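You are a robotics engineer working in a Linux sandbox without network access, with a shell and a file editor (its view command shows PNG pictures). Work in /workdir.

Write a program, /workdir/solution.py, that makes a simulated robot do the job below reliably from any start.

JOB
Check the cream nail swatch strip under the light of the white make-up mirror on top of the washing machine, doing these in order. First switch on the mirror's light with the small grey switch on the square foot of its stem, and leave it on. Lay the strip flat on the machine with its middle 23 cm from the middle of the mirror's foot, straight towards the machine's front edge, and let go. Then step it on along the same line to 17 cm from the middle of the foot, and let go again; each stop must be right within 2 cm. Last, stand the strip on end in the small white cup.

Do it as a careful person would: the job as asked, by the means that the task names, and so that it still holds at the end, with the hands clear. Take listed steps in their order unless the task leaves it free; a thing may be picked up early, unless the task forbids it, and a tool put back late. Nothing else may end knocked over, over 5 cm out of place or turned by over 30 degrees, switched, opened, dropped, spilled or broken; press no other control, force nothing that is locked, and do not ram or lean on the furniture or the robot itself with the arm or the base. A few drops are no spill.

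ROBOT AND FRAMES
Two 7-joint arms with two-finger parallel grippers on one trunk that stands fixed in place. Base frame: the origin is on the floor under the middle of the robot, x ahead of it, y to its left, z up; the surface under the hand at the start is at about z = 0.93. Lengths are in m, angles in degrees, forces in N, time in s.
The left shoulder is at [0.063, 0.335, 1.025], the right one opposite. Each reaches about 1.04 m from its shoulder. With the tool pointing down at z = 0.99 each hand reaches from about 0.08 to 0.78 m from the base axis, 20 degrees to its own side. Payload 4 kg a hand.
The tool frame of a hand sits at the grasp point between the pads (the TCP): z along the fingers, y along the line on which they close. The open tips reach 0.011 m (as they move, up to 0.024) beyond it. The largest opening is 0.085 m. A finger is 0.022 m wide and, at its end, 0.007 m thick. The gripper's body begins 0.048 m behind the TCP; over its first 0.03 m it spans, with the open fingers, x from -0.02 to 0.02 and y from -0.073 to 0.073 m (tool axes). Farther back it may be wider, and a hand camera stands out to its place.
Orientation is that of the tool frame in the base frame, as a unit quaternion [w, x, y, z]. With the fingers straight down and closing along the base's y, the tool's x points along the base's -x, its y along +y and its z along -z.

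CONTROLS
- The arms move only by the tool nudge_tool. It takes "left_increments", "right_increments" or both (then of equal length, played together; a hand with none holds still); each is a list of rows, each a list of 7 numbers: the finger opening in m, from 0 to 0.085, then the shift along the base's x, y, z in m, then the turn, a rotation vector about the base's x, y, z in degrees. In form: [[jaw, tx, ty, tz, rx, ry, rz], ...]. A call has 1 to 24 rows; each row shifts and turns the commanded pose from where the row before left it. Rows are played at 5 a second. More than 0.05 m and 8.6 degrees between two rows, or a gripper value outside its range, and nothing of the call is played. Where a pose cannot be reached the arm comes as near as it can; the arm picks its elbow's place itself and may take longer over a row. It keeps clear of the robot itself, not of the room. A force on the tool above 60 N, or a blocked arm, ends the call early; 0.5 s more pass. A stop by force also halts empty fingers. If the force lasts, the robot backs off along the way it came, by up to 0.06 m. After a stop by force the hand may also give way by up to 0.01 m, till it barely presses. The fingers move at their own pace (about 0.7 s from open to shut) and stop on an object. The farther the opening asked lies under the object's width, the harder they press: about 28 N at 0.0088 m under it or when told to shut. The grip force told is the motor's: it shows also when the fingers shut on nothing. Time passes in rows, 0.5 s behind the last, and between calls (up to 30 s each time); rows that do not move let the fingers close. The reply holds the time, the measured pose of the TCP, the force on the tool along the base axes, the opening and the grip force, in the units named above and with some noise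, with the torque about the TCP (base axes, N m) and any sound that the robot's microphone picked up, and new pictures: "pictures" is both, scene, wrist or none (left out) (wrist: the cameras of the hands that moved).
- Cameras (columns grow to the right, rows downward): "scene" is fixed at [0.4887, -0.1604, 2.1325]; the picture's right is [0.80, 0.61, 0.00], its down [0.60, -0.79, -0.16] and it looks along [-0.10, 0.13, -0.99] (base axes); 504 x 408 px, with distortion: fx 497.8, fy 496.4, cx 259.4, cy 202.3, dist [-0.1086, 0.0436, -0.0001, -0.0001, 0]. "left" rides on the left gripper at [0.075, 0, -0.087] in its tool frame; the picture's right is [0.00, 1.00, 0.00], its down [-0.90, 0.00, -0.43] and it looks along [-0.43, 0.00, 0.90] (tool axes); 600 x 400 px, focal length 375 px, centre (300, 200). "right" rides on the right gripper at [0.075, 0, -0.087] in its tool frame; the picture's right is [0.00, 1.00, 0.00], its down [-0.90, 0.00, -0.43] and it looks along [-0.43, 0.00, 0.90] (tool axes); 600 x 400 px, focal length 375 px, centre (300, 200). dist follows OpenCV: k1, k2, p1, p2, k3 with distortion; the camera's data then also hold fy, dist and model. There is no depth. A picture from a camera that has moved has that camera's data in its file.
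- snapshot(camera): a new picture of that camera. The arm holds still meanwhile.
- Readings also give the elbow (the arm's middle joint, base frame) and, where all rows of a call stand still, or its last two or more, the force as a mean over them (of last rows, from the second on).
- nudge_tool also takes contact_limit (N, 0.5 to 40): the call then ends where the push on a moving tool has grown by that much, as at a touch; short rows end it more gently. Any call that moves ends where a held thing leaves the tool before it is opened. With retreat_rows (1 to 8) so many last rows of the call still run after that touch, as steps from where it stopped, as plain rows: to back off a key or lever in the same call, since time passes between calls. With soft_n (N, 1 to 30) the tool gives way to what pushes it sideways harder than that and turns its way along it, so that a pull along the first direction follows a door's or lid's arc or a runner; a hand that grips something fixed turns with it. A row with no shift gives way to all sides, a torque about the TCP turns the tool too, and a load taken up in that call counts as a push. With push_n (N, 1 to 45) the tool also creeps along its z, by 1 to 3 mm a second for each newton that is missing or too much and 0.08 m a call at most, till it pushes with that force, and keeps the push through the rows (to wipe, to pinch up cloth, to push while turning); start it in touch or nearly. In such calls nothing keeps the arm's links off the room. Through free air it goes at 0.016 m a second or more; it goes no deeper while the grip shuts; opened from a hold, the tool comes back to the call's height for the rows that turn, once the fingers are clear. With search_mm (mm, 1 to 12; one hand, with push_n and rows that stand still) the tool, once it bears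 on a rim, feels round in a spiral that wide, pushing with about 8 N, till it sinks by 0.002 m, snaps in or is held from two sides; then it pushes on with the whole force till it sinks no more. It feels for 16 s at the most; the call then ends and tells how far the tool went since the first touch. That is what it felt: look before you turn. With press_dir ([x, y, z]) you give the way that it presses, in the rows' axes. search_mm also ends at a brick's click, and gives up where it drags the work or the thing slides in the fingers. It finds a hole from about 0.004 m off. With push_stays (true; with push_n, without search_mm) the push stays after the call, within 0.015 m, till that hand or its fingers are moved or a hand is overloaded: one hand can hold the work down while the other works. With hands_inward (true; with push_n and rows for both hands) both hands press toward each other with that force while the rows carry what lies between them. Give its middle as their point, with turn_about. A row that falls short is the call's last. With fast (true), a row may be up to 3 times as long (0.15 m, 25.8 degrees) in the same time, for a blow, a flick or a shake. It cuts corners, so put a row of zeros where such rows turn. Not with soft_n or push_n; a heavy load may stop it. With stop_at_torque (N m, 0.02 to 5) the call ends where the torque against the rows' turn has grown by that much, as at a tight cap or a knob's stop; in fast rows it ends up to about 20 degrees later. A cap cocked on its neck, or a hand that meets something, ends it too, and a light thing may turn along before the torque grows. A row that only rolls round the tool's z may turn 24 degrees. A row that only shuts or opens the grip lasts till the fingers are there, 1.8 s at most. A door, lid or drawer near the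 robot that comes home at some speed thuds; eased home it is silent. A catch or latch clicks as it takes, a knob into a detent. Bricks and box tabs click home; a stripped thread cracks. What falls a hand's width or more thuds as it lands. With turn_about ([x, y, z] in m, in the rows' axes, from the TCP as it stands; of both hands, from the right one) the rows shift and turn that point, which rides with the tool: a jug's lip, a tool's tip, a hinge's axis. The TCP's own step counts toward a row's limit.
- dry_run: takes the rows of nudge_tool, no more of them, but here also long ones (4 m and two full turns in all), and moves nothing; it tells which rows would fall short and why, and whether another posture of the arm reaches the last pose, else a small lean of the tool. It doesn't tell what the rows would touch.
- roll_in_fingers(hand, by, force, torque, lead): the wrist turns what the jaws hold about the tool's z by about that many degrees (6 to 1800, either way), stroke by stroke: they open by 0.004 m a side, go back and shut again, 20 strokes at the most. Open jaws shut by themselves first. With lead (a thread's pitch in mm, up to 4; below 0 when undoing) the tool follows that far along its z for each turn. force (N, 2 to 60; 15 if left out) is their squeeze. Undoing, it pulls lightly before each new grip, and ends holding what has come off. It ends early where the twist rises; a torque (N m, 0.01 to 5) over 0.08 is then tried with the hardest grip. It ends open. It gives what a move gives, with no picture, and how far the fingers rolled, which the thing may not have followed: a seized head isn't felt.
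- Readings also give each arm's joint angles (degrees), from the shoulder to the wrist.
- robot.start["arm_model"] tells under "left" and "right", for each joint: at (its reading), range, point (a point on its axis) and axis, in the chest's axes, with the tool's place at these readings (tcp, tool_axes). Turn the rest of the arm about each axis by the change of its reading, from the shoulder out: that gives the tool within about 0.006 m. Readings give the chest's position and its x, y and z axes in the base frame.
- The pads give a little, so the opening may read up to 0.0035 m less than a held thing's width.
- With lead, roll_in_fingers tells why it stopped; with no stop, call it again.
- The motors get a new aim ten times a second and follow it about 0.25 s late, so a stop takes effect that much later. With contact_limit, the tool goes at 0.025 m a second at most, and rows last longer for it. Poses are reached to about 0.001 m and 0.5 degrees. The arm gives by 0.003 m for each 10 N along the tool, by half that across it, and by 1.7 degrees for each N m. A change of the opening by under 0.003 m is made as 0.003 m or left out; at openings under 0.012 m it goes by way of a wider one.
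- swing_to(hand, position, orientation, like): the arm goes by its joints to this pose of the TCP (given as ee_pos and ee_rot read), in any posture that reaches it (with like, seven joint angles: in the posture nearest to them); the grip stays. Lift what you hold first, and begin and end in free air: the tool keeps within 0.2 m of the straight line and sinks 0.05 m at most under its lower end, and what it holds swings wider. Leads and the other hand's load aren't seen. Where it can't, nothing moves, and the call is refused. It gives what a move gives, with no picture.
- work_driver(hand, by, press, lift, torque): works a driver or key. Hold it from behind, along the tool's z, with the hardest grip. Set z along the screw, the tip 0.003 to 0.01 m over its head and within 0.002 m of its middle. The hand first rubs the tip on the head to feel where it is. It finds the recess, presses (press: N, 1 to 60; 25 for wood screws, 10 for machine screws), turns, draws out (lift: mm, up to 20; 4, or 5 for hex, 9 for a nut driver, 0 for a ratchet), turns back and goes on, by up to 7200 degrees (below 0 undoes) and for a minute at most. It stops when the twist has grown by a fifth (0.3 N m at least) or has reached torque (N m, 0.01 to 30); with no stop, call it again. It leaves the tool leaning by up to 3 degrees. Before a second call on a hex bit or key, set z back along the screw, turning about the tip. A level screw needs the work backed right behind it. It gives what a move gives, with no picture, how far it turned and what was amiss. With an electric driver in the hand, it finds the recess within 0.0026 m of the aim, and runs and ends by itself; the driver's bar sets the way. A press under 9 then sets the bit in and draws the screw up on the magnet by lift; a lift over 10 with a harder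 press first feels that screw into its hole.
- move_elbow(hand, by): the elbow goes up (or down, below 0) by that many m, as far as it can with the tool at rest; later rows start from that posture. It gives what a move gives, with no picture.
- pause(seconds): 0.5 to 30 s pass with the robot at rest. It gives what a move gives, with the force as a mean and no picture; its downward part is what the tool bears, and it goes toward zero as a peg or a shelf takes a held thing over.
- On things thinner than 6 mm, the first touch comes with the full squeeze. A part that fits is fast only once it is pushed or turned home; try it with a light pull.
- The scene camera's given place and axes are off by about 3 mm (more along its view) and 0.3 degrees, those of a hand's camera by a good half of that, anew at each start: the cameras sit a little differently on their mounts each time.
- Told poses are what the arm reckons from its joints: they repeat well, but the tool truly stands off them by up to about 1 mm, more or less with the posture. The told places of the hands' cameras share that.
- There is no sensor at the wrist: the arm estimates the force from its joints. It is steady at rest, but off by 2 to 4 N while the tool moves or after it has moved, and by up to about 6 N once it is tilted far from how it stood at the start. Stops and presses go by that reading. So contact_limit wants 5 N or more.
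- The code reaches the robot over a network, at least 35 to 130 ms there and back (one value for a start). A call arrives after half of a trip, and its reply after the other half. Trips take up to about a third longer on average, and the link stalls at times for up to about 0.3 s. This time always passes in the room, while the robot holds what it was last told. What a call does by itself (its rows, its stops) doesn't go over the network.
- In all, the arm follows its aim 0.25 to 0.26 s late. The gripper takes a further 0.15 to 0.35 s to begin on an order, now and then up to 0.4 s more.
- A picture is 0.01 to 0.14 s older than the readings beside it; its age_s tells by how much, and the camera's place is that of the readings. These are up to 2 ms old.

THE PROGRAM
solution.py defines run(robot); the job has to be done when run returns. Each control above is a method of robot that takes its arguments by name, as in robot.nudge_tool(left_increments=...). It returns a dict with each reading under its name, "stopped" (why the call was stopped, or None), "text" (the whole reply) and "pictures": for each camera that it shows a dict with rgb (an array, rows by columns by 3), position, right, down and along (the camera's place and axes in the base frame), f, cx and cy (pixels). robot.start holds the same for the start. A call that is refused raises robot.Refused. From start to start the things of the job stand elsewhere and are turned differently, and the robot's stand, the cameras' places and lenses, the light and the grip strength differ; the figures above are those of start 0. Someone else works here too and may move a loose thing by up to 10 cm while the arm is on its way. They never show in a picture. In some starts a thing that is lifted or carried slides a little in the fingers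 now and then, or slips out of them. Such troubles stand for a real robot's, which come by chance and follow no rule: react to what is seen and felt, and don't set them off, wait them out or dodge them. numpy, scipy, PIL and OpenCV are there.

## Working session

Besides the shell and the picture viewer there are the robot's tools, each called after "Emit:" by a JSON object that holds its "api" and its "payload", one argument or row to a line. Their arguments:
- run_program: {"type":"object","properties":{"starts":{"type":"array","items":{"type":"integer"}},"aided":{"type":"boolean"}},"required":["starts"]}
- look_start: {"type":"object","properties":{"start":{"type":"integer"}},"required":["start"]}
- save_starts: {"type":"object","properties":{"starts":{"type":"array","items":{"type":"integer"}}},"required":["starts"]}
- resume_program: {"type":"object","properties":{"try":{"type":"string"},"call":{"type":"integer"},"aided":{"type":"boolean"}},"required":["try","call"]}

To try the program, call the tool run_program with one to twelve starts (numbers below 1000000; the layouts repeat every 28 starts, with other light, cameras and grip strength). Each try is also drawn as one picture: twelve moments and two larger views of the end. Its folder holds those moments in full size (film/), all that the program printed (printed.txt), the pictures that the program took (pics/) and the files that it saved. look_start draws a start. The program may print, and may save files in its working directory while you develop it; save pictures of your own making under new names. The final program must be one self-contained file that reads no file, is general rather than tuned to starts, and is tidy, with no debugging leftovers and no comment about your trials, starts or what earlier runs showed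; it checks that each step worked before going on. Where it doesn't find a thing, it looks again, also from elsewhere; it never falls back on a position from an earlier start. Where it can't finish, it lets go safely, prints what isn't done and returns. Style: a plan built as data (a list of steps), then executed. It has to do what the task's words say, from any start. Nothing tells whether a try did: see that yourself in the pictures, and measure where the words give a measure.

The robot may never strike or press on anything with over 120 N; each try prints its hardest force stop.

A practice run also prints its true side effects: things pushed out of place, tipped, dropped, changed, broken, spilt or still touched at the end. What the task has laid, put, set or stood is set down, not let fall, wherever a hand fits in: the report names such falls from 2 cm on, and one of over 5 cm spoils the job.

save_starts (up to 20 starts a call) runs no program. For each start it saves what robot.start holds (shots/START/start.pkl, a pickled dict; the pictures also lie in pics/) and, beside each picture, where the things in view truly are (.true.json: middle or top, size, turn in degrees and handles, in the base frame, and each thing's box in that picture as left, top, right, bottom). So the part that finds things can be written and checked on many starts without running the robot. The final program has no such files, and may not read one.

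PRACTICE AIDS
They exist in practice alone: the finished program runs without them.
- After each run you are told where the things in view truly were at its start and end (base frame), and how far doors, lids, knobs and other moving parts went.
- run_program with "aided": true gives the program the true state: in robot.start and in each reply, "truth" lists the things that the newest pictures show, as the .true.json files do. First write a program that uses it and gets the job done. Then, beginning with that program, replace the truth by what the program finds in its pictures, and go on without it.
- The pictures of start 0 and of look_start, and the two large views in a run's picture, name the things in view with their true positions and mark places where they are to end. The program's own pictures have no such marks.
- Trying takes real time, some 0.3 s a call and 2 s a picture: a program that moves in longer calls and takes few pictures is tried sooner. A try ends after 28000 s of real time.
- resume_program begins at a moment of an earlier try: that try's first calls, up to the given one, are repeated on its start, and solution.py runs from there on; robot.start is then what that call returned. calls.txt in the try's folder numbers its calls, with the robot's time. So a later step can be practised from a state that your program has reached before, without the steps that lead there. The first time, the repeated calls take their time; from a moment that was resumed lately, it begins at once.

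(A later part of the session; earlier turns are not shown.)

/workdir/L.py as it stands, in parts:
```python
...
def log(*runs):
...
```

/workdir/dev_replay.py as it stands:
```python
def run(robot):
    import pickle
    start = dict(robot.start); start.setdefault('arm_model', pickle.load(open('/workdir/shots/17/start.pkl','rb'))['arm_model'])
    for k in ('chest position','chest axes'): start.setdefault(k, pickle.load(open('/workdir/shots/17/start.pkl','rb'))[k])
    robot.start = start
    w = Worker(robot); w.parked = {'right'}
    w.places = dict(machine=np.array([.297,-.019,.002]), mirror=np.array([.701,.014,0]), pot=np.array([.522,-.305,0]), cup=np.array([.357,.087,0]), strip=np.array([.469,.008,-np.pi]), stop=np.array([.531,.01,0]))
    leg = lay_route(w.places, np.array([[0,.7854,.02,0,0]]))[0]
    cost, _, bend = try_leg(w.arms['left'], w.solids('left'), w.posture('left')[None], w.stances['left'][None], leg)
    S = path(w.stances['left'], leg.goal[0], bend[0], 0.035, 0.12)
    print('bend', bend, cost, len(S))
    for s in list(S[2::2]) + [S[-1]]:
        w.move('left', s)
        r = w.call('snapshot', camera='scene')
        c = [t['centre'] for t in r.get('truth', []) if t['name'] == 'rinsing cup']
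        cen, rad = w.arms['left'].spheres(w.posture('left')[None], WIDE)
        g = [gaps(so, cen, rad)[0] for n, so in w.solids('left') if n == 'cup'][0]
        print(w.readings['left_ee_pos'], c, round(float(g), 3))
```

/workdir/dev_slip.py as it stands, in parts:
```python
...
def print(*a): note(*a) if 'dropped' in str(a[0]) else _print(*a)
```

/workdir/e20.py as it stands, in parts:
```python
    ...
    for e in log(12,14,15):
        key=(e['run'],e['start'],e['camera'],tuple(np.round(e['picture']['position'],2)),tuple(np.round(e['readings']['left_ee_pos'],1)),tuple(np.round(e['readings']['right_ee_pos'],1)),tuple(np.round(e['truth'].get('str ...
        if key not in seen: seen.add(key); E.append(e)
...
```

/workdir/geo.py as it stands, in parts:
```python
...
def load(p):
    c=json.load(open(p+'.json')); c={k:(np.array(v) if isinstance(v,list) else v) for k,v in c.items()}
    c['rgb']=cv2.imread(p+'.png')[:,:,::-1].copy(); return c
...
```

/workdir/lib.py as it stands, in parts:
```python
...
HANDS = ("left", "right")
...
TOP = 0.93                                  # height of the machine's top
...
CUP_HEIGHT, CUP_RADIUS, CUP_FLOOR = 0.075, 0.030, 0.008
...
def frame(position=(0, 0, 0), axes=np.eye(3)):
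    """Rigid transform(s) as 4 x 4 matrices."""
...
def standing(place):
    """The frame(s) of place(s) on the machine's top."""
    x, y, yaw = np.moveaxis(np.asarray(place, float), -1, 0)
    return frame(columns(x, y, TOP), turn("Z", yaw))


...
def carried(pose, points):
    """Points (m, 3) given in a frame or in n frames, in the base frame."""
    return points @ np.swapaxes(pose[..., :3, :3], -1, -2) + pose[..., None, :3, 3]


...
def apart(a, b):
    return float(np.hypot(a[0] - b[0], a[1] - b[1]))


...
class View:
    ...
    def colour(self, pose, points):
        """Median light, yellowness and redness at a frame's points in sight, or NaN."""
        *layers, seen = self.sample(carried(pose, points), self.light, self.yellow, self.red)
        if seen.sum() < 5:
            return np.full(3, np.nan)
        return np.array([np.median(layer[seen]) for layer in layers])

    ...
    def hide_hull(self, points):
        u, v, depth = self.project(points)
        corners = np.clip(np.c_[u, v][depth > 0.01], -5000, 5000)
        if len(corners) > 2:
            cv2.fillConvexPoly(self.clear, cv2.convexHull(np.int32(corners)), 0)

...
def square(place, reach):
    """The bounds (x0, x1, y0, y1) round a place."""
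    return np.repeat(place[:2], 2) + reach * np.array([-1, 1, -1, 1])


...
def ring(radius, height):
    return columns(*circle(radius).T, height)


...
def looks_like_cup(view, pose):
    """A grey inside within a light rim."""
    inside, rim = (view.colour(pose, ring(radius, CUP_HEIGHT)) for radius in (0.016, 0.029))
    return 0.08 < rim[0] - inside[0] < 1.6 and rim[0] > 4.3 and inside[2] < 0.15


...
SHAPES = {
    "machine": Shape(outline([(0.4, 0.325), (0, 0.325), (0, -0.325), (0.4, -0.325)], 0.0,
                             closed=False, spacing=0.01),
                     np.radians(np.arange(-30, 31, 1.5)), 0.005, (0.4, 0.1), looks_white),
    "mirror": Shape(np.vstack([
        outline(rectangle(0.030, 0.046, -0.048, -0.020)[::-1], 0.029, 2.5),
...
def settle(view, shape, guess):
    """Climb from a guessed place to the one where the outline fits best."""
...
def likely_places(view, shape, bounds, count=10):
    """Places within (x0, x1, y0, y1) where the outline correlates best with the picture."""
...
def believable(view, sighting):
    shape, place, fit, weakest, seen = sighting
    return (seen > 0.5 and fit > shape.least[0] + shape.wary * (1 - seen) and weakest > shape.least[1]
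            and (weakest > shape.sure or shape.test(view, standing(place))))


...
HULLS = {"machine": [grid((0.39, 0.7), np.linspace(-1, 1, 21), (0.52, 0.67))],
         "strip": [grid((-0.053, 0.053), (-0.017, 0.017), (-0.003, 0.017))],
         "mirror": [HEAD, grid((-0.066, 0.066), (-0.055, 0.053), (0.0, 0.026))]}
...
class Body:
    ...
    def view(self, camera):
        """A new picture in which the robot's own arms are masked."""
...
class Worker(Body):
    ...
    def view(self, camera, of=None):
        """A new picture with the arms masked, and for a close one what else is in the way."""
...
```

```bash
cd /workdir && cat src/5_job.py
```

```text
# --------------------------------------------------------------- the robot

# Joint angles at which either arm is out of the other's way and of the scene camera's.
PARKED = np.radians([15, -17, 28, 101, 3, 80, 23])
PARKED_ROOM = {"left": block(-0.1, 0.42, 0.34, 0.6, 1.1, 1.6, 0.02, 0.08),
               "right": block(-0.1, 0.42, -0.6, -0.34, 1.1, 1.6, 0.02, 0.08)}
# Stances from which a hand's camera can search the machine's top.
LOOKOUTS = [(hand, np.r_[0.36, side * y, 1.22, np.radians([side * azimuth, lean, 0])])
            for hand, side in (("right", -1), ("left", 1))
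            for y, azimuth, lean in ((0.2, 0, 20), (0.24, 0, 45), (0.2, -15, 60))]


class Body:
    """The robot's controls, and what is known of its state."""

    def __init__(self, robot):
        self.robot = robot
        self.readings = dict(robot.start)
        self.arms = {hand: Arm(robot.start, hand) for hand in HANDS}
        self.stances = {hand: stance_near(self.pose(hand), np.zeros(6)) for hand in HANDS}
        self.openings = dict.fromkeys(HANDS, WIDE)
        self.heard = None

    def call(self, control, **arguments):
        try:
            reply = getattr(self.robot, control)(**arguments)
        except self.robot.Refused as refusal:
            raise Setback(f"{control} was refused: {refusal}") from refusal
        self.readings.update(reply)
        self.heard = reply.get("heard")
        return reply

    def posture(self, hand):
        return np.radians(self.readings[f"{hand}_joint angles"])

    def pose(self, hand):
        w, x, y, z = self.readings[f"{hand}_ee_rot"]
        return frame(self.readings[f"{hand}_ee_pos"], Rotation.from_quat([x, y, z, w]).as_matrix())

    def misses(self, hand, poses):
        """How far the tool is off each of these poses, turns included."""
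        return np.linalg.norm(difference(self.pose(hand)[None], poses) * POSE_SCALE, axis=1)

    def width(self, hand):
        return self.readings[f"{hand}_gripper_width"]

    def holds(self, hand):
        return self.openings[hand] == SHUT and self.width(hand) > 0.007

    def grip(self, hand, opening):
        if opening != self.openings[hand]:
            self.openings[hand] = opening
            self.call("nudge_tool", **{f"{hand}_increments": [[opening] + [0.0] * 6] * 2})

    def move(self, hand, goal, bend=(0, 0, 0), step=0.035, touch=None):
        """Move towards a stance, with touch only until that force; returns why it stopped."""
        stances = path(self.stances[hand], goal, np.array(bend), step, 0.12)
        poses = tool_pose(stances)
        steps = difference(poses[:-1], poses[1:])
        rows = columns(self.openings[hand], *steps.T[:3], *np.degrees(steps.T[3:]))
        guard = {"contact_limit": touch} if touch else {}
        for part in np.array_split(rows, (len(rows) + 23) // 24):
            stopped = self.call("nudge_tool", **{f"{hand}_increments": part.tolist()}, **guard)["stopped"]
            if stopped:
                nearest = stances[np.argmin(self.misses(hand, poses))]
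                self.stances[hand] = stance_near(self.pose(hand), nearest)
                return stopped
        self.stances[hand] = goal
        return None

    def go(self, hand, goal, **manner):
        """Move to a stance through what should be free air, and make up for a small miss."""
        for tolerance in (0.0035, 0.005, 0.007):
            stopped = self.move(hand, goal, **manner)
            if stopped:
                raise Setback(stopped)
            if self.misses(hand, tool_pose(goal[None]))[0] < tolerance:
                return
            self.stances[hand], manner = stance_near(self.pose(hand), goal), {"touch": 10}
        raise Setback("the arm fell short")

    def swing(self, hand, posture):
        pose = self.arms[hand].forward(posture[None])[0][0]
        x, y, z, w = Rotation.from_matrix(pose[:3, :3]).as_quat().tolist()
        stopped = self.call("swing_to", hand=hand, position=pose[:3, 3].tolist(),
                            orientation=[w, x, y, z], like=np.degrees(posture).tolist())["stopped"]
        self.stances[hand] = stance_near(self.pose(hand) if stopped else pose, np.zeros(6))
        if stopped:
            raise Setback(stopped)

    def view(self, camera):
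        """A new picture in which the robot's own arms are masked."""
        view = View(self.call("snapshot", camera=camera)["pictures"][camera])
        for hand, arm in self.arms.items():
            centres, radii = arm.spheres(self.posture(hand)[None], min(self.width(hand), WIDE))
            view.hide_spheres(centres[0], radii + 0.002)
        return view


# ----------------------------------------------------------------- the job

class Worker(Body):
    """Keeps track of the things on the machine and works on them."""

    def __init__(self, robot):
        super().__init__(robot)
        self.places = {}
        self.shapes = {}            # in which the things were last seen
        self.lost = set(SHAPES)     # things whose places can't be trusted
        self.measured = set()       # things whose places were taken from close by
        self.marks = {}             # places as the less exact scene camera sees them
        self.finders = {}           # the cameras whose finds still await a close look
        self.doubted = []           # (camera, thing, place) that a close look didn't bear out
        self.parked = set()
        self.held = None            # the strip's frame in the tool's
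        self.taken_at = None        # the stance at which the strip was picked up
        self.setbacks = 0           # within the present step
        self.troubled = False       # whether there has been a setback at all

    # Looking

    def find(self, view, name, around=None, shunned=()):
        """The best sighting of a thing, anywhere or around a place; None if it isn't there."""
        bounds = np.array([0.15, 0.6, -0.28, 0.28])
        if name != "machine":
            bounds = np.repeat(self.places["machine"][:2], 2) + (0.0, 0.6, -0.38, 0.315)
        if around is not None:
            bounds = np.clip(square(around, 0.13), bounds[[0, 0, 2, 2]], bounds[[1, 1, 3, 3]])
        shunned = [*shunned, *(self.places[other] for other in {"pot", "cup"} - {name} - self.lost)]
        shapes = [SHAPES[name]]
        if name == "strip" and self.troubled:
            shapes += [STRIP_FACE_DOWN, STRIP_ON_SIDE]
        found = [s for shape in shapes for s in sightings(view, shape, bounds)
                 if all(apart(s.place, other) > 0.03 for other in shunned)]
        return max(found, key=lambda s: s.fit + s.weakest / 2, default=None)

    def view(self, camera, of=None):
        """A new picture with the arms masked, and for a close one what else is in the way."""
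        view = super().view(camera)
        for hand in HANDS:
            if self.held is not None and self.holds(hand):
                view.hide_hull(carried(self.pose(hand) @ self.held, *HULLS["strip"]))
        if of not in (None, "mirror"):
            self.mask(view, "mirror")
        return view

    def mask(self, view, name):
        """Hide a thing that stands in the way of seeing others."""
        if name not in self.lost:
            for points in HULLS.get(name, ()):
                view.hide_hull(carried(standing(self.places[name]), points))

    def has_left(self, view, name, place, leeway):
        """Whether a view shows that a thing is no longer at a place."""
        there = settle(view, self.shapes[name], place)
        found = self.find(view, name, place) if there.seen > 0.6 else None
        if found is not None:
            return apart((found if found.fit > there.fit + 0.05 else there).place, place) > leeway
        return there.seen > 0.35 and there.fit < 0.3 * min(there.seen / 0.6, 1)

    def accept(self, name, sighting):
        self.places[name], self.shapes[name] = sighting.place, sighting.shape
        self.lost.discard(name)

    def lose(self, name):
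        self.lost.add(name)
        self.measured.discard(name)
        self.marks.pop(name, None)

    def look(self, camera):
        """Notice in a new picture what has moved, and search it for what is lost."""
        view, scene = self.view(camera), camera == "scene"
        for name in SHAPES:
            if scene and name != "machine" and name not in self.lost:
                leeway = 0.006 if name in self.marks else 0.02
                if self.has_left(view, name, self.marks.get(name, self.places[name]), leeway):
                    self.lose(name)
            if name in self.lost and (name != "strip" or self.held is None):
                doubted = [doubt[2] for doubt in self.doubted if doubt[:2] == (camera, name)]
                found = self.find(view, name, shunned=doubted)
                if found is not None:
                    self.accept(name, found)
                    self.finders[name] = camera
                    if scene:
                        self.marks[name] = found.place
            if "machine" in self.lost:
                break
            self.mask(view, name)

    def cameras(self):
        """The cameras to look through in turn, each with a new point of view."""
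        yield "scene"
        if len(self.parked) < len(HANDS):
            self.park(*HANDS)
            yield "scene"
        for hand, stance in LOOKOUTS:
            self.travel(hand, Leg(stance[None], WIDE, bends=True))
            yield hand

    def locate(self, *names):
        """Bring the places up to date, looking from elsewhere until these things are found."""
        for camera in self.cameras():
            self.look(camera)
            missing = self.lost & {"machine", *names}
            if not missing:
                return
        self.doubted.clear()
        raise Setback("not found: " + ", ".join(sorted(missing)))

    def inspect(self, hand, name):
        """Measure a thing's place with the camera of a hand that is over it."""
        view = self.view(hand, of=name)
        found, finder = self.find(view, name, self.places[name]), self.finders.pop(name, None)
        if found is None:
            self.doubted.append((finder, name, self.places[name]))
            self.lose(name)
            raise Setback(f"the {name} isn't where it was expected")
        if name in self.marks and apart(found.place, self.marks[name]) > 0.02:
            del self.marks[name]
        self.accept(name, found)
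        self.measured.add(name)
        return view

    def sees_strip_in_cup(self):
        return any(stands_in_cup(self.view(camera), self.places["cup"]) for camera in self.cameras())

    # Getting about

    def solids(self, hand):
        """What the arm has to keep clear of, with the other arm parked."""
        solids = [(name, solid._replace(pose=standing(self.places[name]) @ solid.pose))
                  for name in SOLIDS if name in self.places for solid in SOLIDS[name]]
        return solids + [("robot", POLE)] + [("robot", PARKED_ROOM[h]) for h in HANDS if h != hand]

    def costs(self, hand, legs, costs):
        return try_route(self.arms[hand], self.solids(hand), self.posture(hand),
                         self.stances[hand], legs, costs)

    def travel(self, hand, leg, **manner):
        """Go a leg by the best way round what stands in between."""
        self.park(*(other for other in HANDS if other != hand))
        cost, _, bend = try_leg(self.arms[hand], self.solids(hand), self.posture(hand)[None],
                                self.stances[hand][None], leg)
        if not np.isfinite(cost[0]):
            raise Setback("there is no free way")
        self.parked.discard(hand)
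        self.go(hand, leg.goal[0], bend=bend[0], **manner)

    def park(self, *hands):
        for hand in hands:
            if hand in self.parked:
                continue
            if self.places:
                home = stance_near(self.arms[hand].forward(PARKED[None])[0][0], np.zeros(6))
                with contextlib.suppress(Setback):
                    self.travel(hand, Leg(home[None], self.width(hand), bends=True))
            self.swing(hand, PARKED)
            self.parked.add(hand)

    def choose(self, route, options, hands=HANDS, **supposed):
        """The hand and the option (as one row) that go a route best; None if none can."""
        values, costs = options
        # After a setback other options get their turn.
        costs = costs + np.random.default_rng(self.setbacks).random(len(costs)) * 0.2 * self.setbacks
        least, choice = np.inf, None
        for part in np.array_split(np.argsort(costs), 1 + len(costs) // 160):
            legs = route({**self.places, **supposed}, values[part])
            for hand in hands if costs[part[0]] < least else ():
                totals = self.costs(hand, legs, costs[part])
                if totals.min() < least:
                    least, choice = totals.min(), (hand, values[part[totals.argmin()], None])
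        return choice

    def survey(self, name, route, options, hands=HANDS):
        """Bring a hand over a thing and measure its place; returns the hand and its route."""
        for _ in range(4):
            choice = self.choose(route, options, hands)
            if choice is None:
                raise Setback(f"there is no way to the {name}")
            hand, option = choice
            self.travel(hand, route(self.places, option)[0])
            if self.held is None:
                self.grip(hand, WIDE)
            self.inspect(hand, name)
            legs = route(self.places, option)
            settled = np.abs((legs[0].goal[0] - self.stances[hand]) * POSE_SCALE).max() < 0.025
            if settled and np.isfinite(self.costs(hand, legs[1:], np.zeros(1))[0]):
                return hand, legs
        raise Setback(f"the {name} can't be got in reach")

    def approach(self, name, route, options, hands=HANDS):
        """Survey a thing, go close over it and see that it is still there."""
        for _ in range(3):
            hand, legs = self.survey(name, route, options, hands)
            if self.held is None:
                self.grip(hand, legs[1].opening)
            self.go(hand, legs[1].goal[0], touch=10)
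            if not self.has_left(self.view(hand, of=name), name, self.places[name], 0.006):
                return hand, legs
            self.go(hand, legs[0].goal[0])
            self.locate(name)
        raise Setback(f"the {name} doesn't stay in one place")

    # Handling the strip

    def lower(self, hand, leg, touch):
        """Go down a leg until something is felt; returns how far that was above its end."""
        self.move(hand, leg.goal[0], step=0.003, touch=touch)
        return self.stances[hand][2] - leg.goal[0, 2]

    def pick(self, hand, take, lift):
        if self.lower(hand, take, 8) > 0.003:
            raise Setback("a finger met something beside the strip")
        self.grip(hand, SHUT)
        self.lose("strip")
        flat, on_side = np.abs(self.width(hand) - STRIP[1:]) < 0.005
        if not (flat or on_side):
            raise Setback("the fingers didn't close on the strip")
        self.held = lift.held[0] if flat else lift.held[0] @ ON_SIDE
        self.taken_at = take.goal[0]
        self.go(hand, lift.goal[0], step=0.01)

    def set_down(self, hand, put, *retreat):
        """Lower the strip until it rests, let go and draw back."""
        above = self.stances[hand]
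        early = self.lower(hand, put._replace(goal=moved(put.goal, -0.002)), 7) > 0.016
        if not self.holds(hand):
            raise Setback("the strip slipped out of the fingers")
        if early:
            self.go(hand, above, step=0.01)
            raise Setback("the strip met something on its way down")
        self.grip(hand, put.opening)
        self.held = None
        for leg in retreat:
            self.go(hand, leg.goal[0], step=0.015)

    def shift_strip(self, place):
        """Take the strip, lay it down at a place and measure where it lies."""
        self.places["stop"] = place
        hand, (_, _, take, lift, carry, *put_down) = self.approach("strip", lay_route, LAY_OPTIONS)
        self.pick(hand, take, lift)
        self.travel(hand, carry)
        self.set_down(hand, *put_down)
        self.grip(hand, WIDE)
        self.places["strip"] = place
        self.inspect(hand, "strip")

    def withdraw(self):
        """Put back what is held, let go and park the arms."""
        self.troubled = True
        for hand in HANDS:
            if self.holds(hand) and self.held is not None:
                way_back = Leg(moved(self.taken_at, LIFT)[None], STRIP[1], self.held[None], bends=True)
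                with contextlib.suppress(Setback):
                    self.travel(hand, way_back)
                on_top = moved(self.stances[hand], TOP - self.stances[hand][2])
                self.move(hand, on_top, step=0.004, touch=7)
            if self.holds(hand):
                self.grip(hand, min(WIDE, self.width(hand) + 0.016))
            if self.stances[hand][2] < TOP + 0.1:
                self.move(hand, moved(self.stances[hand], LIFT), step=0.01)
                self.move(hand, hover(self.stances[hand]))
        self.held = None
        self.park(*HANDS)
        for hand in HANDS:
            self.grip(hand, WIDE)

    # The steps

    def switch_on(self):
        self.locate("mirror")
        for force in (18, 28, 40):
            hand, (watch, above, touch) = self.approach("mirror", press_route, PRESS_OPTIONS)
            self.lower(hand, touch._replace(goal=moved(touch.goal, -0.006 - 0.0013 * force)), force)
            clicked = "click" in str(self.heard)
            self.go(hand, above.goal[0], step=0.01)
            self.go(hand, watch.goal[0])
            self.grip(hand, WIDE)
            lit = ring_is_lit(self.inspect(hand, "mirror"), self.places["mirror"])
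            if lit or (lit is None and clicked):
                return
        raise Setback("the light doesn't come on")

    def stop(self, distance):
        """The place that far from the middle of the foot, towards the front edge."""
        self.locate("mirror")
        if "mirror" not in self.measured:
            self.survey("mirror", press_route, PRESS_OPTIONS)
        foot = carried(standing(self.places["mirror"]), FOOT_MIDDLE[None])[0, :2]
        yaw = self.places["machine"][2]
        return np.r_[foot - distance * heading(yaw), yaw]

    def lay(self, distance):
        stop = self.stop(distance)
        if "strip" in self.lost:
            self.locate("strip")
        self.shift_strip(stop)
        if self.shapes["strip"] is STRIP_ON_SIDE:
            raise Setback("the strip lies on its side")
        miss = apart(self.places["strip"], self.stop(distance))
        if miss > 0.01:
            raise Setback(f"the strip lies {100 * miss:.1f} cm off its stop")

    def make_room(self):
        """Lay the strip in a roomier place if it can't be taken to the cup from where it is."""
        if self.choose(cup_route, CUP_OPTIONS):
            return
        for place in roomy_places(self.places):
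            if (self.choose(cup_route, CUP_OPTIONS, strip=place)
                    and self.choose(lay_route, LAY_OPTIONS, stop=place)):
                self.shift_strip(place)
                return

    def stand_in_cup(self):
        self.locate("cup")
        if "strip" in self.lost:
            try:
                self.locate("strip")
            except Setback:
                if self.sees_strip_in_cup():
                    return
                raise
        self.make_room()
        hand, (_, _, take, lift, *_) = self.approach("strip", cup_route, CUP_OPTIONS)
        self.pick(hand, take, lift)
        self.look("scene")
        _, (_, _, *put_down) = self.approach(
            "cup", lambda places, options: insert_route(places, options, self.held),
            INSERT_OPTIONS, [hand])
        self.set_down(hand, *put_down)
        self.park(hand)
        if not self.sees_strip_in_cup():
            raise Setback("the strip isn't seen in the cup")


Step = namedtuple("Step", "words action arguments")

PLAN = [
    Step("switch on the mirror's light", Worker.switch_on, ()),
    Step("lay the strip 23 cm from the mirror's foot", Worker.lay, (0.23,)),
    Step("step the strip on to 17 cm from the mirror's foot", Worker.lay, (0.17,)),
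    Step("stand the strip on end in the cup", Worker.stand_in_cup, ()),
]
ATTEMPTS = 8


def carry_out(worker, step):
    """Try a step until it has worked, starting afresh after each setback."""
    for attempt in range(ATTEMPTS):
        worker.setbacks = attempt
        try:
            step.action(worker, *step.arguments)
            return True
        except Setback as setback:
            print(f"Setback while trying to {step.words}: {setback}")
            with contextlib.suppress(Setback):
                worker.withdraw()
    return False


def run(robot):
    worker = Worker(robot)
    with contextlib.suppress(Setback):
        worker.park(*HANDS)
    for index, step in enumerate(PLAN):
        if not carry_out(worker, step):
            print("Not done: " + "; ".join(left.words for left in PLAN[index:]))
            return
        print(f"Done: {step.words}")
```

```bash
cd /workdir && cat mk.sh dev.py L.py brief.py e31.py e32.py e38.py; ls
```

```text
#!/bin/sh
cd /workdir; cat src/*.py > lib.py
if [ "$1" = final ]; then cp lib.py solution.py; elif [ "$1" = truth ]; then cat lib.py dev.py dev_truth.py > solution.py; else cat lib.py dev.py > solution.py; fi
python -c "import solution"; wc -l lib.py


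# ---- development only
import pickle, time, traceback, builtins
_run = run
np.set_printoptions(precision=4, suppress=True, linewidth=200)
LOG = []
W = {}
OUT = []
def note(*a): OUT.append(' '.join(str(x) for x in a))
def print(*a): note(*a); builtins.print(str(a[0]).replace('Setback while trying to ', 'SB ')[:150]) if not str(a[0]).startswith('Done') else None
def _truth(reply):
    T = {t['name']: t for t in reply.get('truth', [])}
    out = {}
    if 'mirror light switch' in T: out['mirror'] = np.array(T['mirror light switch']['pivot'][:2]) - [.037, -.033]
    for k, n in (('strip', 'nail swatch'), ('cup', 'rinsing cup'), ('pot', 'gel polish pot')):
        if n in T: out[k] = np.array(T[n]['centre'])
    return T, out
_call = Body.call
def call(self, control, **a):
    W['w'] = self; W['n'] = W.get('n', 0) + 1
    r = _call(self, control, **a)
    if control == 'snapshot':
        T, out = _truth(r); W['T'] = out
        p = dict(r['pictures'][a['camera']]); p['rgb'] = cv2.imencode('.png', p['rgb'])[1]
        LOG.append(dict(n=W['n'], camera=a['camera'], picture=p, T=T, truth=out, readings={k: v for k, v in self.readings.items() if k not in ('pictures', 'truth', 'arm_model')},
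                        places=dict(self.places), held=self.held, stack=[f.name for f in traceback.extract_stack()[-9:-1]]))
        s = T.get('nail swatch')
        note(f"  {W['n']} snap {a['camera']}", {k: v.round(3).tolist() for k, v in out.items()}, s and (s['yaw'], s['tilt']))
    else:
        h = a.get('hand') or ('left' if 'left_increments' in a else 'right')
        note(f"  {W['n']} t{r['t']} {control[:5]} {h[0]} {r[h + '_ee_pos']} q{np.round(r[h + '_joint angles']).astype(int).tolist()} w{r[h + '_gripper_width']} F{r[h + '_wrist_force']}", r.get('heard') or '', (r['stopped'] or '')[:110])
    return r
Body.call = call
def _wrap(name, show):
    f = getattr(Worker, name)
    def g(self, *a, **k):
        t = time.process_time(); r = f(self, *a, **k); note(f'  -> {name} {time.process_time() - t:.1f}s', show(self, r, *a)); return r
    setattr(Worker, name, g)
def _err(w, n): return f"{n} {w.places[n][:2].round(3)} {np.degrees(w.places[n][2]):.1f}" + (f" e{((w.places[n][:2] - W['T'][n][:2]) * 1000).round(1)}" if n in W['T'] else '')
_wrap('choose', lambda w, r, *a: r)
_wrap('has_left', lambda w, r, v, n, *a: (n, bool(r)))
_wrap('lower', lambda w, r, *a: round(r, 4))
_wrap('sees_strip_in_cup', lambda w, r, *a: r)
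_wrap('inspect', lambda w, r, h, n, *a: _err(w, n) + (f' lit {ring_is_lit(r, w.places[n])}' if n == 'mirror' else ''))
_wrap('look', lambda w, r, *a: (' | '.join(_err(w, n) for n in w.places if n != 'stop'), w.lost))
def run(robot):
    try: _run(robot)
    except Exception: note(traceback.format_exc()); traceback.print_exc()
    pickle.dump(LOG, open('log.pkl', 'wb')); open('dev.txt', 'w').write('\n'.join(OUT) + '\n')
import pickle,sys,glob,cv2,numpy as np
from lib import *
ST=pickle.load(open('shots/0/start.pkl','rb')); ARMS={h:Arm(ST,h) for h in HANDS}
def log(*runs):
    out=[]
    for run in runs:
        for d in sorted(glob.glob(f'runs/{int(run):03d}_*/log.pkl')):
            L=pickle.load(open(d,'rb')); s=d.split('start')[1].split('/')[0]
            for e in L:
                if 'mirror light switch' in e['T']: e['truth']['mirror']=np.array(e['T']['mirror light switch']['pivot'][:2])-[.037,-.033]
            for e in L: e['run']=int(run); e['start']=s; e['id']=f"{run}/{s}:{e['n']}"
            out+=L
    return out
def pic(e):
    p=dict(e['picture']); p['rgb']=cv2.imdecode(p['rgb'],1); return p
def view(e):
    v=View(pic(e)); r=e['readings']
    for h,a in ARMS.items():
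        c,rad=a.spheres(np.radians([r[h+'_joint angles']]),min(r[h+'_gripper_width'],WIDE)); v.hide_spheres(c[0],rad+.002)
    return v
def draw(v,pts,im,col=(0,255,0),k=1):
    u,w,d=v.project(pts)
    for a,b in zip(u,w):
        if abs(a)<5000 and abs(b)<5000: cv2.circle(im,(int(round((a+.5)*k-.5)),int(round((b+.5)*k-.5))),0 if k==1 else 1,col,-1)
def bgr(v,mask=False):
    im=np.ascontiguousarray(v.camera['rgb'][:,:,::-1])
    if mask: im[(v.clear>0)!=(cv2.erode(v.clear,None)>0)]=(255,0,255)
    return im
def sheet(tiles,cols,out='m1.png'):
    h=max(t.shape[0] for t in tiles); w=max(t.shape[1] for t in tiles)
    tiles=[np.pad(t,((0,h-t.shape[0]),(0,w-t.shape[1]),(0,0))) for t in tiles]; tiles+=[tiles[0]*0]*(-len(tiles)%cols)
    cv2.imwrite(out,np.vstack([np.hstack(tiles[i:i+cols]) for i in range(0,len(tiles),cols)]))
def label(im,t): cv2.putText(im,str(t),(3,14),0,.45,(0,0,255)); return im

def ortho(v,place,z,xr,yr,res=0.0002):
    xs=np.arange(*xr,res); ys=np.arange(*yr,res)[::-1]
    P=columns(xs[None,:],ys[:,None],z)
    return v.sample(P@standing(place)[:3,:3].T+standing(place)[:3,3],v.light,v.yellow)
def show(a,xr,yr,res=0.0002,pc=(1,99)):
    lo,hi=np.percentile(a,pc); im=cv2.cvtColor(np.uint8(np.clip((a-lo)/(hi-lo),0,1)*255),cv2.COLOR_GRAY2BGR)
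    for x in np.arange(-.1,.1,.01):
        for y in np.arange(-.1,.1,.01):
            cv2.circle(im,(int(round((x-xr[0])/res)),int(round((yr[1]-y)/res))),2 if abs(x*y)<1e-9 else 1,(0,0,255),-1)
    return im
import sys,re,glob
# the decisions of a run, in short
for d in sorted(glob.glob(f'runs/{int(sys.argv[1]):03d}_start*')):
    if len(sys.argv)>2 and d.split('start')[1] not in sys.argv[2:]: continue
    print('==',d); n=0; out=[]
    for l in open(d+'/dev.txt'):
        l=l.strip(); m=re.match(r'(\d+) ',l)
        if m: n=int(m.group(1))
        if l.startswith('-> choose'): out.append(f"{n}:C"+re.sub(r'\s+|array|[()\[\]\']','',l.split('s',2)[2]))
        elif l.startswith('-> inspect'): out.append(f"{n}:"+re.sub(r'\[[^e]*\] ','',l.split('s ',1)[1],count=1).replace('  ',' '))
        elif l.startswith('-> has_left') and 'True' in l: out.append(f"{n}:LEFT"+l.split('s ',1)[1].split(',')[0])
        elif l.startswith('-> lower') and not l.endswith(' 0.0'): out.append(f"{n}:low {l.split()[-1]}")
        elif l.startswith('-> sees'): out.append(f"{n}:incup {l.split()[-1]}")
        elif l.startswith(('Setback','Not','Trace')): out.append(f"{n}:{l.upper()[-60:]}")
        elif l.startswith('Done'): out.append('DONE\n')
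        elif m and 'stopped' in l and 'as much as was asked' not in l: out.append(f"{n}:STOP {l[l.index('stopped'):][:90]}")
        elif m and ('thud' in l): out.append(f"{n}:THUD")
    print(' '.join(out).rstrip())
from L import *
import multiprocessing as mp
PLAIN=Shape(np.vstack([
        outline(rectangle(-0.049, 0.049, -0.015, 0.015), 0.012, tint=3),
        outline(rectangle(-0.049, 0.049, -0.015, 0.015), 0.0, 0.5, tint=3, near_side=True)]),
        np.radians(np.arange(-90, 90, 5)), 0.002,(0.46, -0.15), looks_cream, 0.58, wary=0.2)
def mk(e):
    v=view(e)
    for n in ('machine','mirror'):
        if n in e['places'] and (n=='mirror' or e['camera']=='scene' or 'look' in e['stack']):
            for pts in HULLS[n]: v.hide_hull(carried(standing(e['places'][n]),pts))
    return v
def job(e):
    v=mk(e); s=e['T'].get('nail swatch'); out=[]
    if 'machine' not in e['places'] or 'mirror' not in e['places'] or e['held'] is not None: return out
    b=np.repeat(e['places']['machine'][:2], 2) + (0.0, 0.63, -0.38, 0.315)
    close='inspect' in e['stack']
    if close and 'strip' in e['places']: b=np.clip(square(e['places']['strip'],0.13),b[[0,0,2,2]],b[[1,1,3,3]])
    for key,shape in (('lab',SHAPES['strip']),('plain',PLAIN)):
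        for p in likely_places(v,shape,b):
            r=settle(v,shape,p)
            if not ((b[::2] < r.place[:2]) & (r.place[:2] < b[1::2])).all() or r.seen<.5: continue
            if any(apart(r.place,e['truth'][k])<.03 for k in('cup','pot') if k in e['truth']): continue
            pose=standing(r.place)
            face = v.colour(pose, patch(-0.005, 0.042, -0.008, 0.008, STRIP[2]))
            lab = v.colour(pose, patch(-0.04, -0.02, -0.008, 0.008, STRIP[2]))
            beside = v.colour(pose,grid(np.linspace(-0.005, 0.042, 7), (-0.038, -0.03, 0.03, 0.038), [0]))
            d=apart(r.place,s['centre']) if s else 9
            out.append(dict(id=e['id'],cam=e['camera'],close=close,key=key,place=r.place,fit=r.fit,weak=r.weakest,seen=r.seen,d=d,z=s and s['centre'][2],tilt=s and s['tilt'],
               dyaw=abs(np.degrees(wrapped(r.place[2]-np.radians(s['yaw']-90),np.pi))) if s else 99,face=face,lab=lab,beside=beside,cream=looks_cream(v,pose),ok=believable(v,r)))
    return out
if __name__=='__main__':
    import glob
    runs=sorted({int(d.split('/')[1][:3]) for d in glob.glob('runs/*/log.pkl')})
    Ls=[e for e in log(*[r for r in runs if r>=8]) if e['T']]
    # thin out repeats
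    keep=[];seen=set()
    for e in Ls:
        s=e['T'].get('nail swatch')
        k=(e['run'],e['start'],e['camera'],tuple(np.round(e['picture']['position'],2)),s and tuple(np.round(s['centre'],2)))
        if k in seen or e['held'] is not None: continue
        seen.add(k); keep.append(e)
    print(runs,len(Ls),len(keep),flush=True)
    with mp.Pool(2) as P: R=sum(P.map(job,keep,8),[])
    pickle.dump(R,open('e31.pkl','wb'))
import pickle,numpy as np,cv2
R=pickle.load(open('e31.pkl','rb'))
rows=[]
for i,key in enumerate(('lab','plain')):
  row=[]
  for j,kind in enumerate(('scene','lookout','close')):
    S=[r for r in R if r['key']==key and (kind=='scene')==(r['cam']=='scene') and (kind=='scene' or (kind=='close')==r['close'])]
    F=[r for r in S if r['d']>0.06]
    T={}
    for r in S:
        if r['d']<0.012 and r['dyaw']<10 and r['z']<.94 and (r['id'] not in T or T[r['id']]['fit']+T[r['id']]['weak']/2<r['fit']+r['weak']/2): T[r['id']]=r
    im=np.full((500,560,3),255,np.uint8)
    P=lambda x,y:(int((x-.3)/.7*560),int(500-(y+.3)/1.25*500))
    for x in np.arange(.3,1,.1): cv2.line(im,P(x,-.3),P(x,1),(220,)*3); cv2.putText(im,f'{x:.1f}',P(x,-.28),0,.4,(0,0,0))
    for y in np.arange(-.2,1,.1): cv2.line(im,P(.3,y),P(1,y),(220,)*3); cv2.putText(im,f'{y:.1f}',P(.3,y),0,.4,(0,0,0))
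    cv2.putText(im,f'{key} {kind}',(200,15),0,.6,(0,0,0))
    f=lambda r:r['fit']-.2*(1-r['seen'])
    for L,c,m in (([r for r in F if not r['cream']],(150,150,150),1),([r for r in F if r['cream']],(0,0,255),2),
                  ([r for r in T.values() if r['tilt']<90 and r['cream']],(0,170,0),2),([r for r in T.values() if r['tilt']<90 and not r['cream']],(0,170,0),5),
                  ([r for r in T.values() if r['tilt']>90 and r['cream']],(255,0,0),2),([r for r in T.values() if r['tilt']>90 and not r['cream']],(255,0,0),5)):
        for r in L: cv2.circle(im,P(f(r),r['weak']),m,c,-1 if m<4 else 1)
    row.append(im)
  rows.append(np.hstack(row))
cv2.imwrite('m1.png',np.vstack(rows))
from L import *
Ls=log(22); tiles=[]
for s in ('2809','2814'):
    e=[e for e in Ls if e['start']==s][0]; e2=[e for e in Ls if e['start']==s][1]; v=view(e); pl=e2['places']
    for n in ('machine','mirror'):
        for pts in HULLS[n]: v.hide_hull(carried(standing(pl[n]),pts))
    b=np.repeat(pl['machine'][:2], 2) + (0.0, 0.6, -0.38, 0.315)
    im=cv2.resize(bgr(v),None,fx=3,fy=3,interpolation=cv2.INTER_CUBIC)
    for g in likely_places(v,SHAPES['cup'],b)[:4]+[np.r_[e['truth']['cup'][:2],0]]:
        r=settle(v,SHAPES['cup'],g); pose=standing(r.place)
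        print(s,r.place.round(3),'fit %.2f weak %.2f seen %.2f'%r[2:],believable(v,r),[v.colour(pose, ring(radius, CUP_HEIGHT)).round(2) for radius in (0.016, 0.029)])
        if r.fit>.6: draw(v,carried(pose,ring(.04,CUP_HEIGHT)),im,(0,255,0),3)
    u,w,_=v.project(np.array([[.68,.15,.95]])); u=int(u[0]*3);w=int(w[0]*3)
    tiles.append(label(im[max(w-300,0):w+300,max(u-350,0):u+350].copy(),s))
sheet(tiles,2)
L.py
brief.py
c1.png
c2.png
cand_cup.pkl
cand_mirror.pkl
cand_strip.pkl
crop.py
dev.py
dev_look.py
dev_replay.py
dev_slip.py
dev_truth.py
drops.py
e1.py
e10.py
e11.py
e12.py
e13.py
e14.pkl
e14.py
e15.py
e16.py
e17.py
e18.py
e19.py
e2.py
e20.pkl
e20.py
e21.py
e22.py
e3.py
e30.py
e31.out
e31.pkl
e31.py
e32.py
e33.py
e34.py
e35.py
e36.py
e37.py
e38.py
e4.py
e5.py
e6.py
e7.py
e8.py
e9.py
final_v2.py
geo.py
hd.py
incup.pkl
kin.py
lib.py
lib_old.py
m.py
m1.png
m2.png
mk.sh
mont.py
moves.py
o1.txt
o2.txt
p1.py
p2.py
p3.py
p4.pkl
p4.py
p5.py
pics
r_cup.png
r_mirror.png
r_strip.png
runs
shots
solution.py
src
src_v1
src_v2
start0
stops.py
t1.py
t2.py
t3.py
t4.py
t5.py
t6.py
tab.py
tab2.py
tr.py
v1.py
v2.py
v3.py
```

```bash
cd /workdir && cat > e39.py <<'E'
from L import *
import multiprocessing as mp
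def mk(e):
    v=view(e)
    if e['held'] is not None:
        r=e['readings']
        for h in HANDS:
            if .007<r[h+'_gripper_width']<.04:
                w,x,y,z=r[h+'_ee_rot']; pose=frame(r[h+'_ee_pos'],Rotation.from_quat([x,y,z,w]).as_matrix())
                v.hide_hull(carried(pose@e['held'],*HULLS['strip']))
    for n in ('machine','mirror'):
        if n in e['pl'] and (n=='mirror' or e['camera']=='scene' or 'look' in e['stack']):
            for pts in HULLS[n]: v.hide_hull(carried(standing(e['pl'][n]),pts))
    return v
def job(e):
    v=mk(e); out=[]
    b=np.repeat(e['pl']['machine'][:2], 2) + (0.0, 0.6, -0.38, 0.315)
    close='look' not in e['stack'] and e['camera']!='scene'
    if close:
        if e['held'] is None: return out
        b=np.clip(square(e['pl']['cup'],0.13),b[[0,0,2,2]],b[[1,1,3,3]])
    sh=SHAPES['cup']
    for p in likely_places(v,sh,b):
        r=settle(v,sh,p)
        if not ((b[::2] < r.place[:2]) & (r.place[:2] < b[1::2])).all() or r.seen<.4: continue
        if 'pot' in e['truth'] and apart(r.place,e['truth']['pot'])<.03: continue
        pose=standing(r.place)
        d=apart(r.place,e['truth']['cup']) if 'cup' in e['truth'] else 9
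        loc=(np.linalg.inv(standing(e['pl']['machine']))@np.r_[r.place[:2],TOP,1])[:2]
        out.append(dict(id=e['id'],cam=e['camera'],close=close,place=r.place,loc=loc,fit=r.fit,weak=r.weakest,seen=r.seen,d=d,
            inside=v.colour(pose,ring(.016,CUP_HEIGHT)),rim=v.colour(pose,ring(.029,CUP_HEIGHT)),test=looks_like_cup(v,pose),ok=believable(v,r)))
    return out
if __name__=='__main__':
    runs=sorted({int(d.split('/')[1][:3]) for d in glob.glob('runs/*/log.pkl')})
    Ls=[e for e in log(*[r for r in runs if r>=8]) if e['T']]
    keep=[];seen=set()
    for i,e in enumerate(Ls):
        e['pl']=e['places'] if e['places'] else Ls[i+1]['places']
        if not {'machine','mirror','cup'}<=set(e['pl']): continue
        k=(e['start'],e['camera'],tuple(np.round(e['picture']['position'],2)),'cup' in e['truth'] and tuple(np.round(e['truth']['cup'],2)),
           tuple(np.round(e['readings']['left_ee_pos'],1)),tuple(np.round(e['readings']['right_ee_pos'],1)))
        if k in seen: continue
        seen.add(k); keep.append(e)
    print(runs,len(Ls),len(keep),flush=True)
    with mp.Pool(2) as P: R=sum(P.map(job,keep,8),[])
    pickle.dump(R,open('e39.pkl','wb'))
E
export OMP_NUM_THREADS=1; cat src/*.py > lib.py; time python e39.py
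cat > e40.py <<'E'
import pickle,numpy as np
np.set_printoptions(precision=2,suppress=True)
R=pickle.load(open('e39.pkl','rb'))
f=lambda r:f"{r['id']:14} {r['cam']:5} {'close' if r['close'] else '':5} loc {r['loc']} fit {r['fit']:.2f} weak {r['weak']:.2f} seen {r['seen']:.2f} in {r['inside']} rim {r['rim']} d {r['d']:.3f}"
F=[r for r in R if r['d']>.04 and r['ok']]
print('false believed',len(F)); s=set()
for r in F:
    k=(r['id'].split(':')[0],r['cam'],tuple(r['loc'].round(2)))
    if k not in s: s.add(k); print(f(r))
T=[r for r in R if r['d']<.015 and r['ok']]
print('true',len(T), 'partly seen:')
s=set()
for r in sorted(T,key=lambda r:r['fit']-.6*(1-r['seen']))[:30]: print(f(r))
E
python e40.py
```

```text
[3, 4, 5, 6, 7, 8, 9, 10, 11, 12, 14, 15, 16, 17, 22] 2463 1177
false believed 83
9/30:14        scene       loc [0.42 0.31] fit 0.79 weak 0.68 seen 0.81 in [3.97 0.34 0.15] rim [4.49 0.28 0.13] d 0.408
9/37:3         scene       loc [0.48 0.27] fit 0.84 weak 0.79 seen 0.75 in [3.39 0.16 0.13] rim [4.52 0.17 0.08] d 0.287
9/37:3         scene       loc [0.48 0.14] fit 0.88 weak 0.86 seen 0.69 in [3.39 0.15 0.13] rim [4.63 0.17 0.08] d 0.251
9/37:14        scene       loc [0.5  0.26] fit 0.68 weak 0.58 seen 0.53 in [3.31 0.15 0.13] rim [4.39 0.16 0.1 ] d 0.298
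11/57:3        scene       loc [0.49 0.14] fit 0.89 weak 0.87 seen 0.59 in [3.95 0.11 0.07] rim [4.93 0.1  0.03] d 0.329
11/57:3        scene       loc [0.49 0.27] fit 0.90 weak 0.88 seen 0.62 in [3.79 0.12 0.07] rim [4.79 0.1  0.04] d 0.354
15/1:3         scene       loc [0.5  0.27] fit 0.86 weak 0.83 seen 0.59 in [4.04 0.15 0.14] rim [4.76 0.14 0.08] d 0.364
15/1:3         scene       loc [0.5  0.14] fit 0.83 weak 0.88 seen 0.56 in [4.03 0.15 0.14] rim [4.86 0.14 0.08] d 0.341
15/1:139       right       loc [ 0.4  -0.28] fit 0.67 weak 0.42 seen 0.62 in [4.06 0.11 0.09] rim [5.14 0.08 0.02] d 0.487
16/1:60        scene       loc [0.5  0.27] fit 0.87 weak 0.84 seen 0.59 in [4.09 0.15 0.13] rim [4.77 0.14 0.1 ] d 0.364
16/1:60        scene       loc [0.5  0.14] fit 0.84 weak 0.88 seen 0.56 in [4.02 0.15 0.13] rim [4.86 0.14 0.09] d 0.341
16/3:158       scene       loc [0.08 0.2 ] fit 0.68 weak 0.71 seen 0.63 in [4.94 0.15 0.07] rim [5.18 0.12 0.06] d 0.043
17/4:14        scene       loc [0.43 0.31] fit 0.72 weak 0.44 seen 1.00 in [3.57 0.29 0.07] rim [4.4  0.23 0.08] d 0.133
22/2809:3      scene       loc [0.47 0.16] fit 0.87 weak 0.85 seen 0.62 in [3.54 0.13 0.08] rim [4.74 0.11 0.04] d 0.238
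22/2809:3      scene       loc [0.47 0.28] fit 0.84 weak 0.78 seen 0.66 in [3.77 0.11 0.08] rim [4.97 0.11 0.04] d 0.283
22/2814:3      scene       loc [0.49 0.18] fit 0.89 weak 0.84 seen 0.62 in [3.93 0.14 0.11] rim [4.53 0.12 0.06] d 0.304
22/2814:3      scene       loc [0.49 0.05] fit 0.85 weak 0.76 seen 0.62 in [4.   0.13 0.11] rim [4.77 0.14 0.06] d 0.366
22/2814:15     scene       loc [0.5  0.05] fit 0.79 weak 0.80 seen 0.56 in [3.83 0.15 0.11] rim [4.75 0.13 0.07] d 0.370
true 320 partly seen:
9/39:84        left  close loc [0.31 0.19] fit 0.77 weak 0.86 seen 0.53 in [4.5  0.1  0.07] rim [5.23 0.08 0.06] d 0.003
17/26:221      right close loc [0.14 0.28] fit 0.75 weak 0.69 seen 0.56 in [ 4.36  0.04 -0.01] rim [ 5.19  0.05 -0.  ] d 0.001
16/12:215      right close loc [0.16 0.18] fit 0.72 weak 0.63 seen 0.62 in [4.16 0.11 0.06] rim [5.15 0.1  0.05] d 0.004
11/71:128      left  close loc [0.31 0.17] fit 0.78 weak 0.88 seen 0.53 in [4.41 0.09 0.09] rim [5.35 0.08 0.07] d 0.003
11/72:77       left  close loc [0.44 0.29] fit 0.78 weak 0.86 seen 0.53 in [4.35 0.15 0.14] rim [5.22 0.13 0.11] d 0.002
15/12:149      right close loc [0.16 0.18] fit 0.77 weak 0.66 seen 0.56 in [4.35 0.08 0.05] rim [5.33 0.05 0.04] d 0.001
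12/80:68       right close loc [0.06 0.31] fit 0.79 weak 0.76 seen 0.56 in [4.04 0.07 0.05] rim [5.18 0.08 0.05] d 0.002
9/36:49        scene       loc [0.24 0.08] fit 0.79 weak 0.75 seen 0.59 in [4.82 0.08 0.04] rim [5.18 0.07 0.04] d 0.006
12/78:63       left  close loc [0.31 0.25] fit 0.80 weak 0.78 seen 0.59 in [4.83 0.08 0.05] rim [5.1  0.04 0.03] d 0.003
22/2824:78     right close loc [0.07 0.31] fit 0.82 weak 0.80 seen 0.56 in [4.36 0.09 0.07] rim [5.48 0.07 0.04] d 0.001
9/36:64        left  close loc [0.24 0.08] fit 0.83 weak 0.86 seen 0.56 in [4.45 0.1  0.06] rim [5.31 0.09 0.04] d 0.002
14/120:78      scene       loc [0.23 0.08] fit 0.82 weak 0.77 seen 0.59 in [4.79 0.09 0.06] rim [5.39 0.08 0.05] d 0.008
17/25:169      left  close loc [0.31 0.23] fit 0.83 weak 0.76 seen 0.59 in [ 4.14  0.03 -0.02] rim [ 4.96  0.04 -0.02] d 0.002
8/5:76         right close loc [ 0.11 -0.04] fit 0.83 weak 0.75 seen 0.59 in [4.15 0.06 0.02] rim [5.37 0.05 0.02] d 0.005
9/38:64        left  close loc [0.39 0.17] fit 0.83 weak 0.81 seen 0.59 in [4.4  0.1  0.07] rim [5.27 0.1  0.05] d 0.002
11/73:110      scene       loc [0.06 0.1 ] fit 0.86 weak 0.86 seen 0.56 in [4.47 0.14 0.07] rim [5.2  0.12 0.06] d 0.012
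14/133:88      right close loc [0.03 0.12] fit 0.82 weak 0.63 seen 0.62 in [4.1  0.09 0.06] rim [5.28 0.08 0.05] d 0.003
16/8:205       right close loc [0.24 0.08] fit 0.84 weak 0.78 seen 0.59 in [4.42 0.09 0.07] rim [5.32 0.09 0.05] d 0.002
9/35:86        left  close loc [0.14 0.27] fit 0.85 weak 0.69 seen 0.59 in [4.12 0.07 0.03] rim [5.06 0.05 0.02] d 0.003
8/13:74        left  close loc [0.08 0.23] fit 0.85 weak 0.83 seen 0.59 in [4.17 0.15 0.11] rim [5.16 0.13 0.1 ] d 0.003
12/80:50       scene       loc [0.07 0.3 ] fit 0.83 weak 0.79 seen 0.62 in [4.49 0.09 0.04] rim [4.92 0.12 0.05] d 0.007
22/2824:72     scene       loc [0.07 0.3 ] fit 0.86 weak 0.83 seen 0.59 in [4.44 0.05 0.02] rim [5.2  0.05 0.04] d 0.004
14/120:88      scene       loc [0.23 0.07] fit 0.83 weak 0.75 seen 0.66 in [4.76 0.09 0.06] rim [5.39 0.08 0.05] d 0.009
12/60:65       left  close loc [0.48 0.19] fit 0.87 weak 0.85 seen 0.59 in [4.81 0.03 0.01] rim [ 5.39  0.03 -0.01] d 0.002
22/2809:87     left  close loc [0.23 0.13] fit 0.82 weak 0.53 seen 0.69 in [4.25 0.12 0.07] rim [5.26 0.11 0.06] d 0.001
12/75:75       left  close loc [0.2  0.21] fit 0.84 weak 0.76 seen 0.66 in [4.16 0.1  0.06] rim [5.25 0.08 0.05] d 0.001
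9/31:72        right close loc [0.06 0.24] fit 0.88 weak 0.84 seen 0.59 in [4.03 0.12 0.07] rim [4.86 0.13 0.07] d 0.001
16/3:210       right close loc [0.05 0.23] fit 0.86 weak 0.74 seen 0.62 in [4.19 0.09 0.06] rim [5.29 0.08 0.05] d 0.002
11/70:64       left  close loc [0.22 0.28] fit 0.88 weak 0.87 seen 0.59 in [4.27 0.14 0.11] rim [5.11 0.13 0.09] d 0.001
9/37:64        left  close loc [0.23 0.13] fit 0.83 weak 0.53 seen 0.69 in [4.43 0.07 0.03] rim [5.38 0.06 0.02] d 0.004
real	0m17.574s
user	0m28.828s
sys	0m3.143s
```

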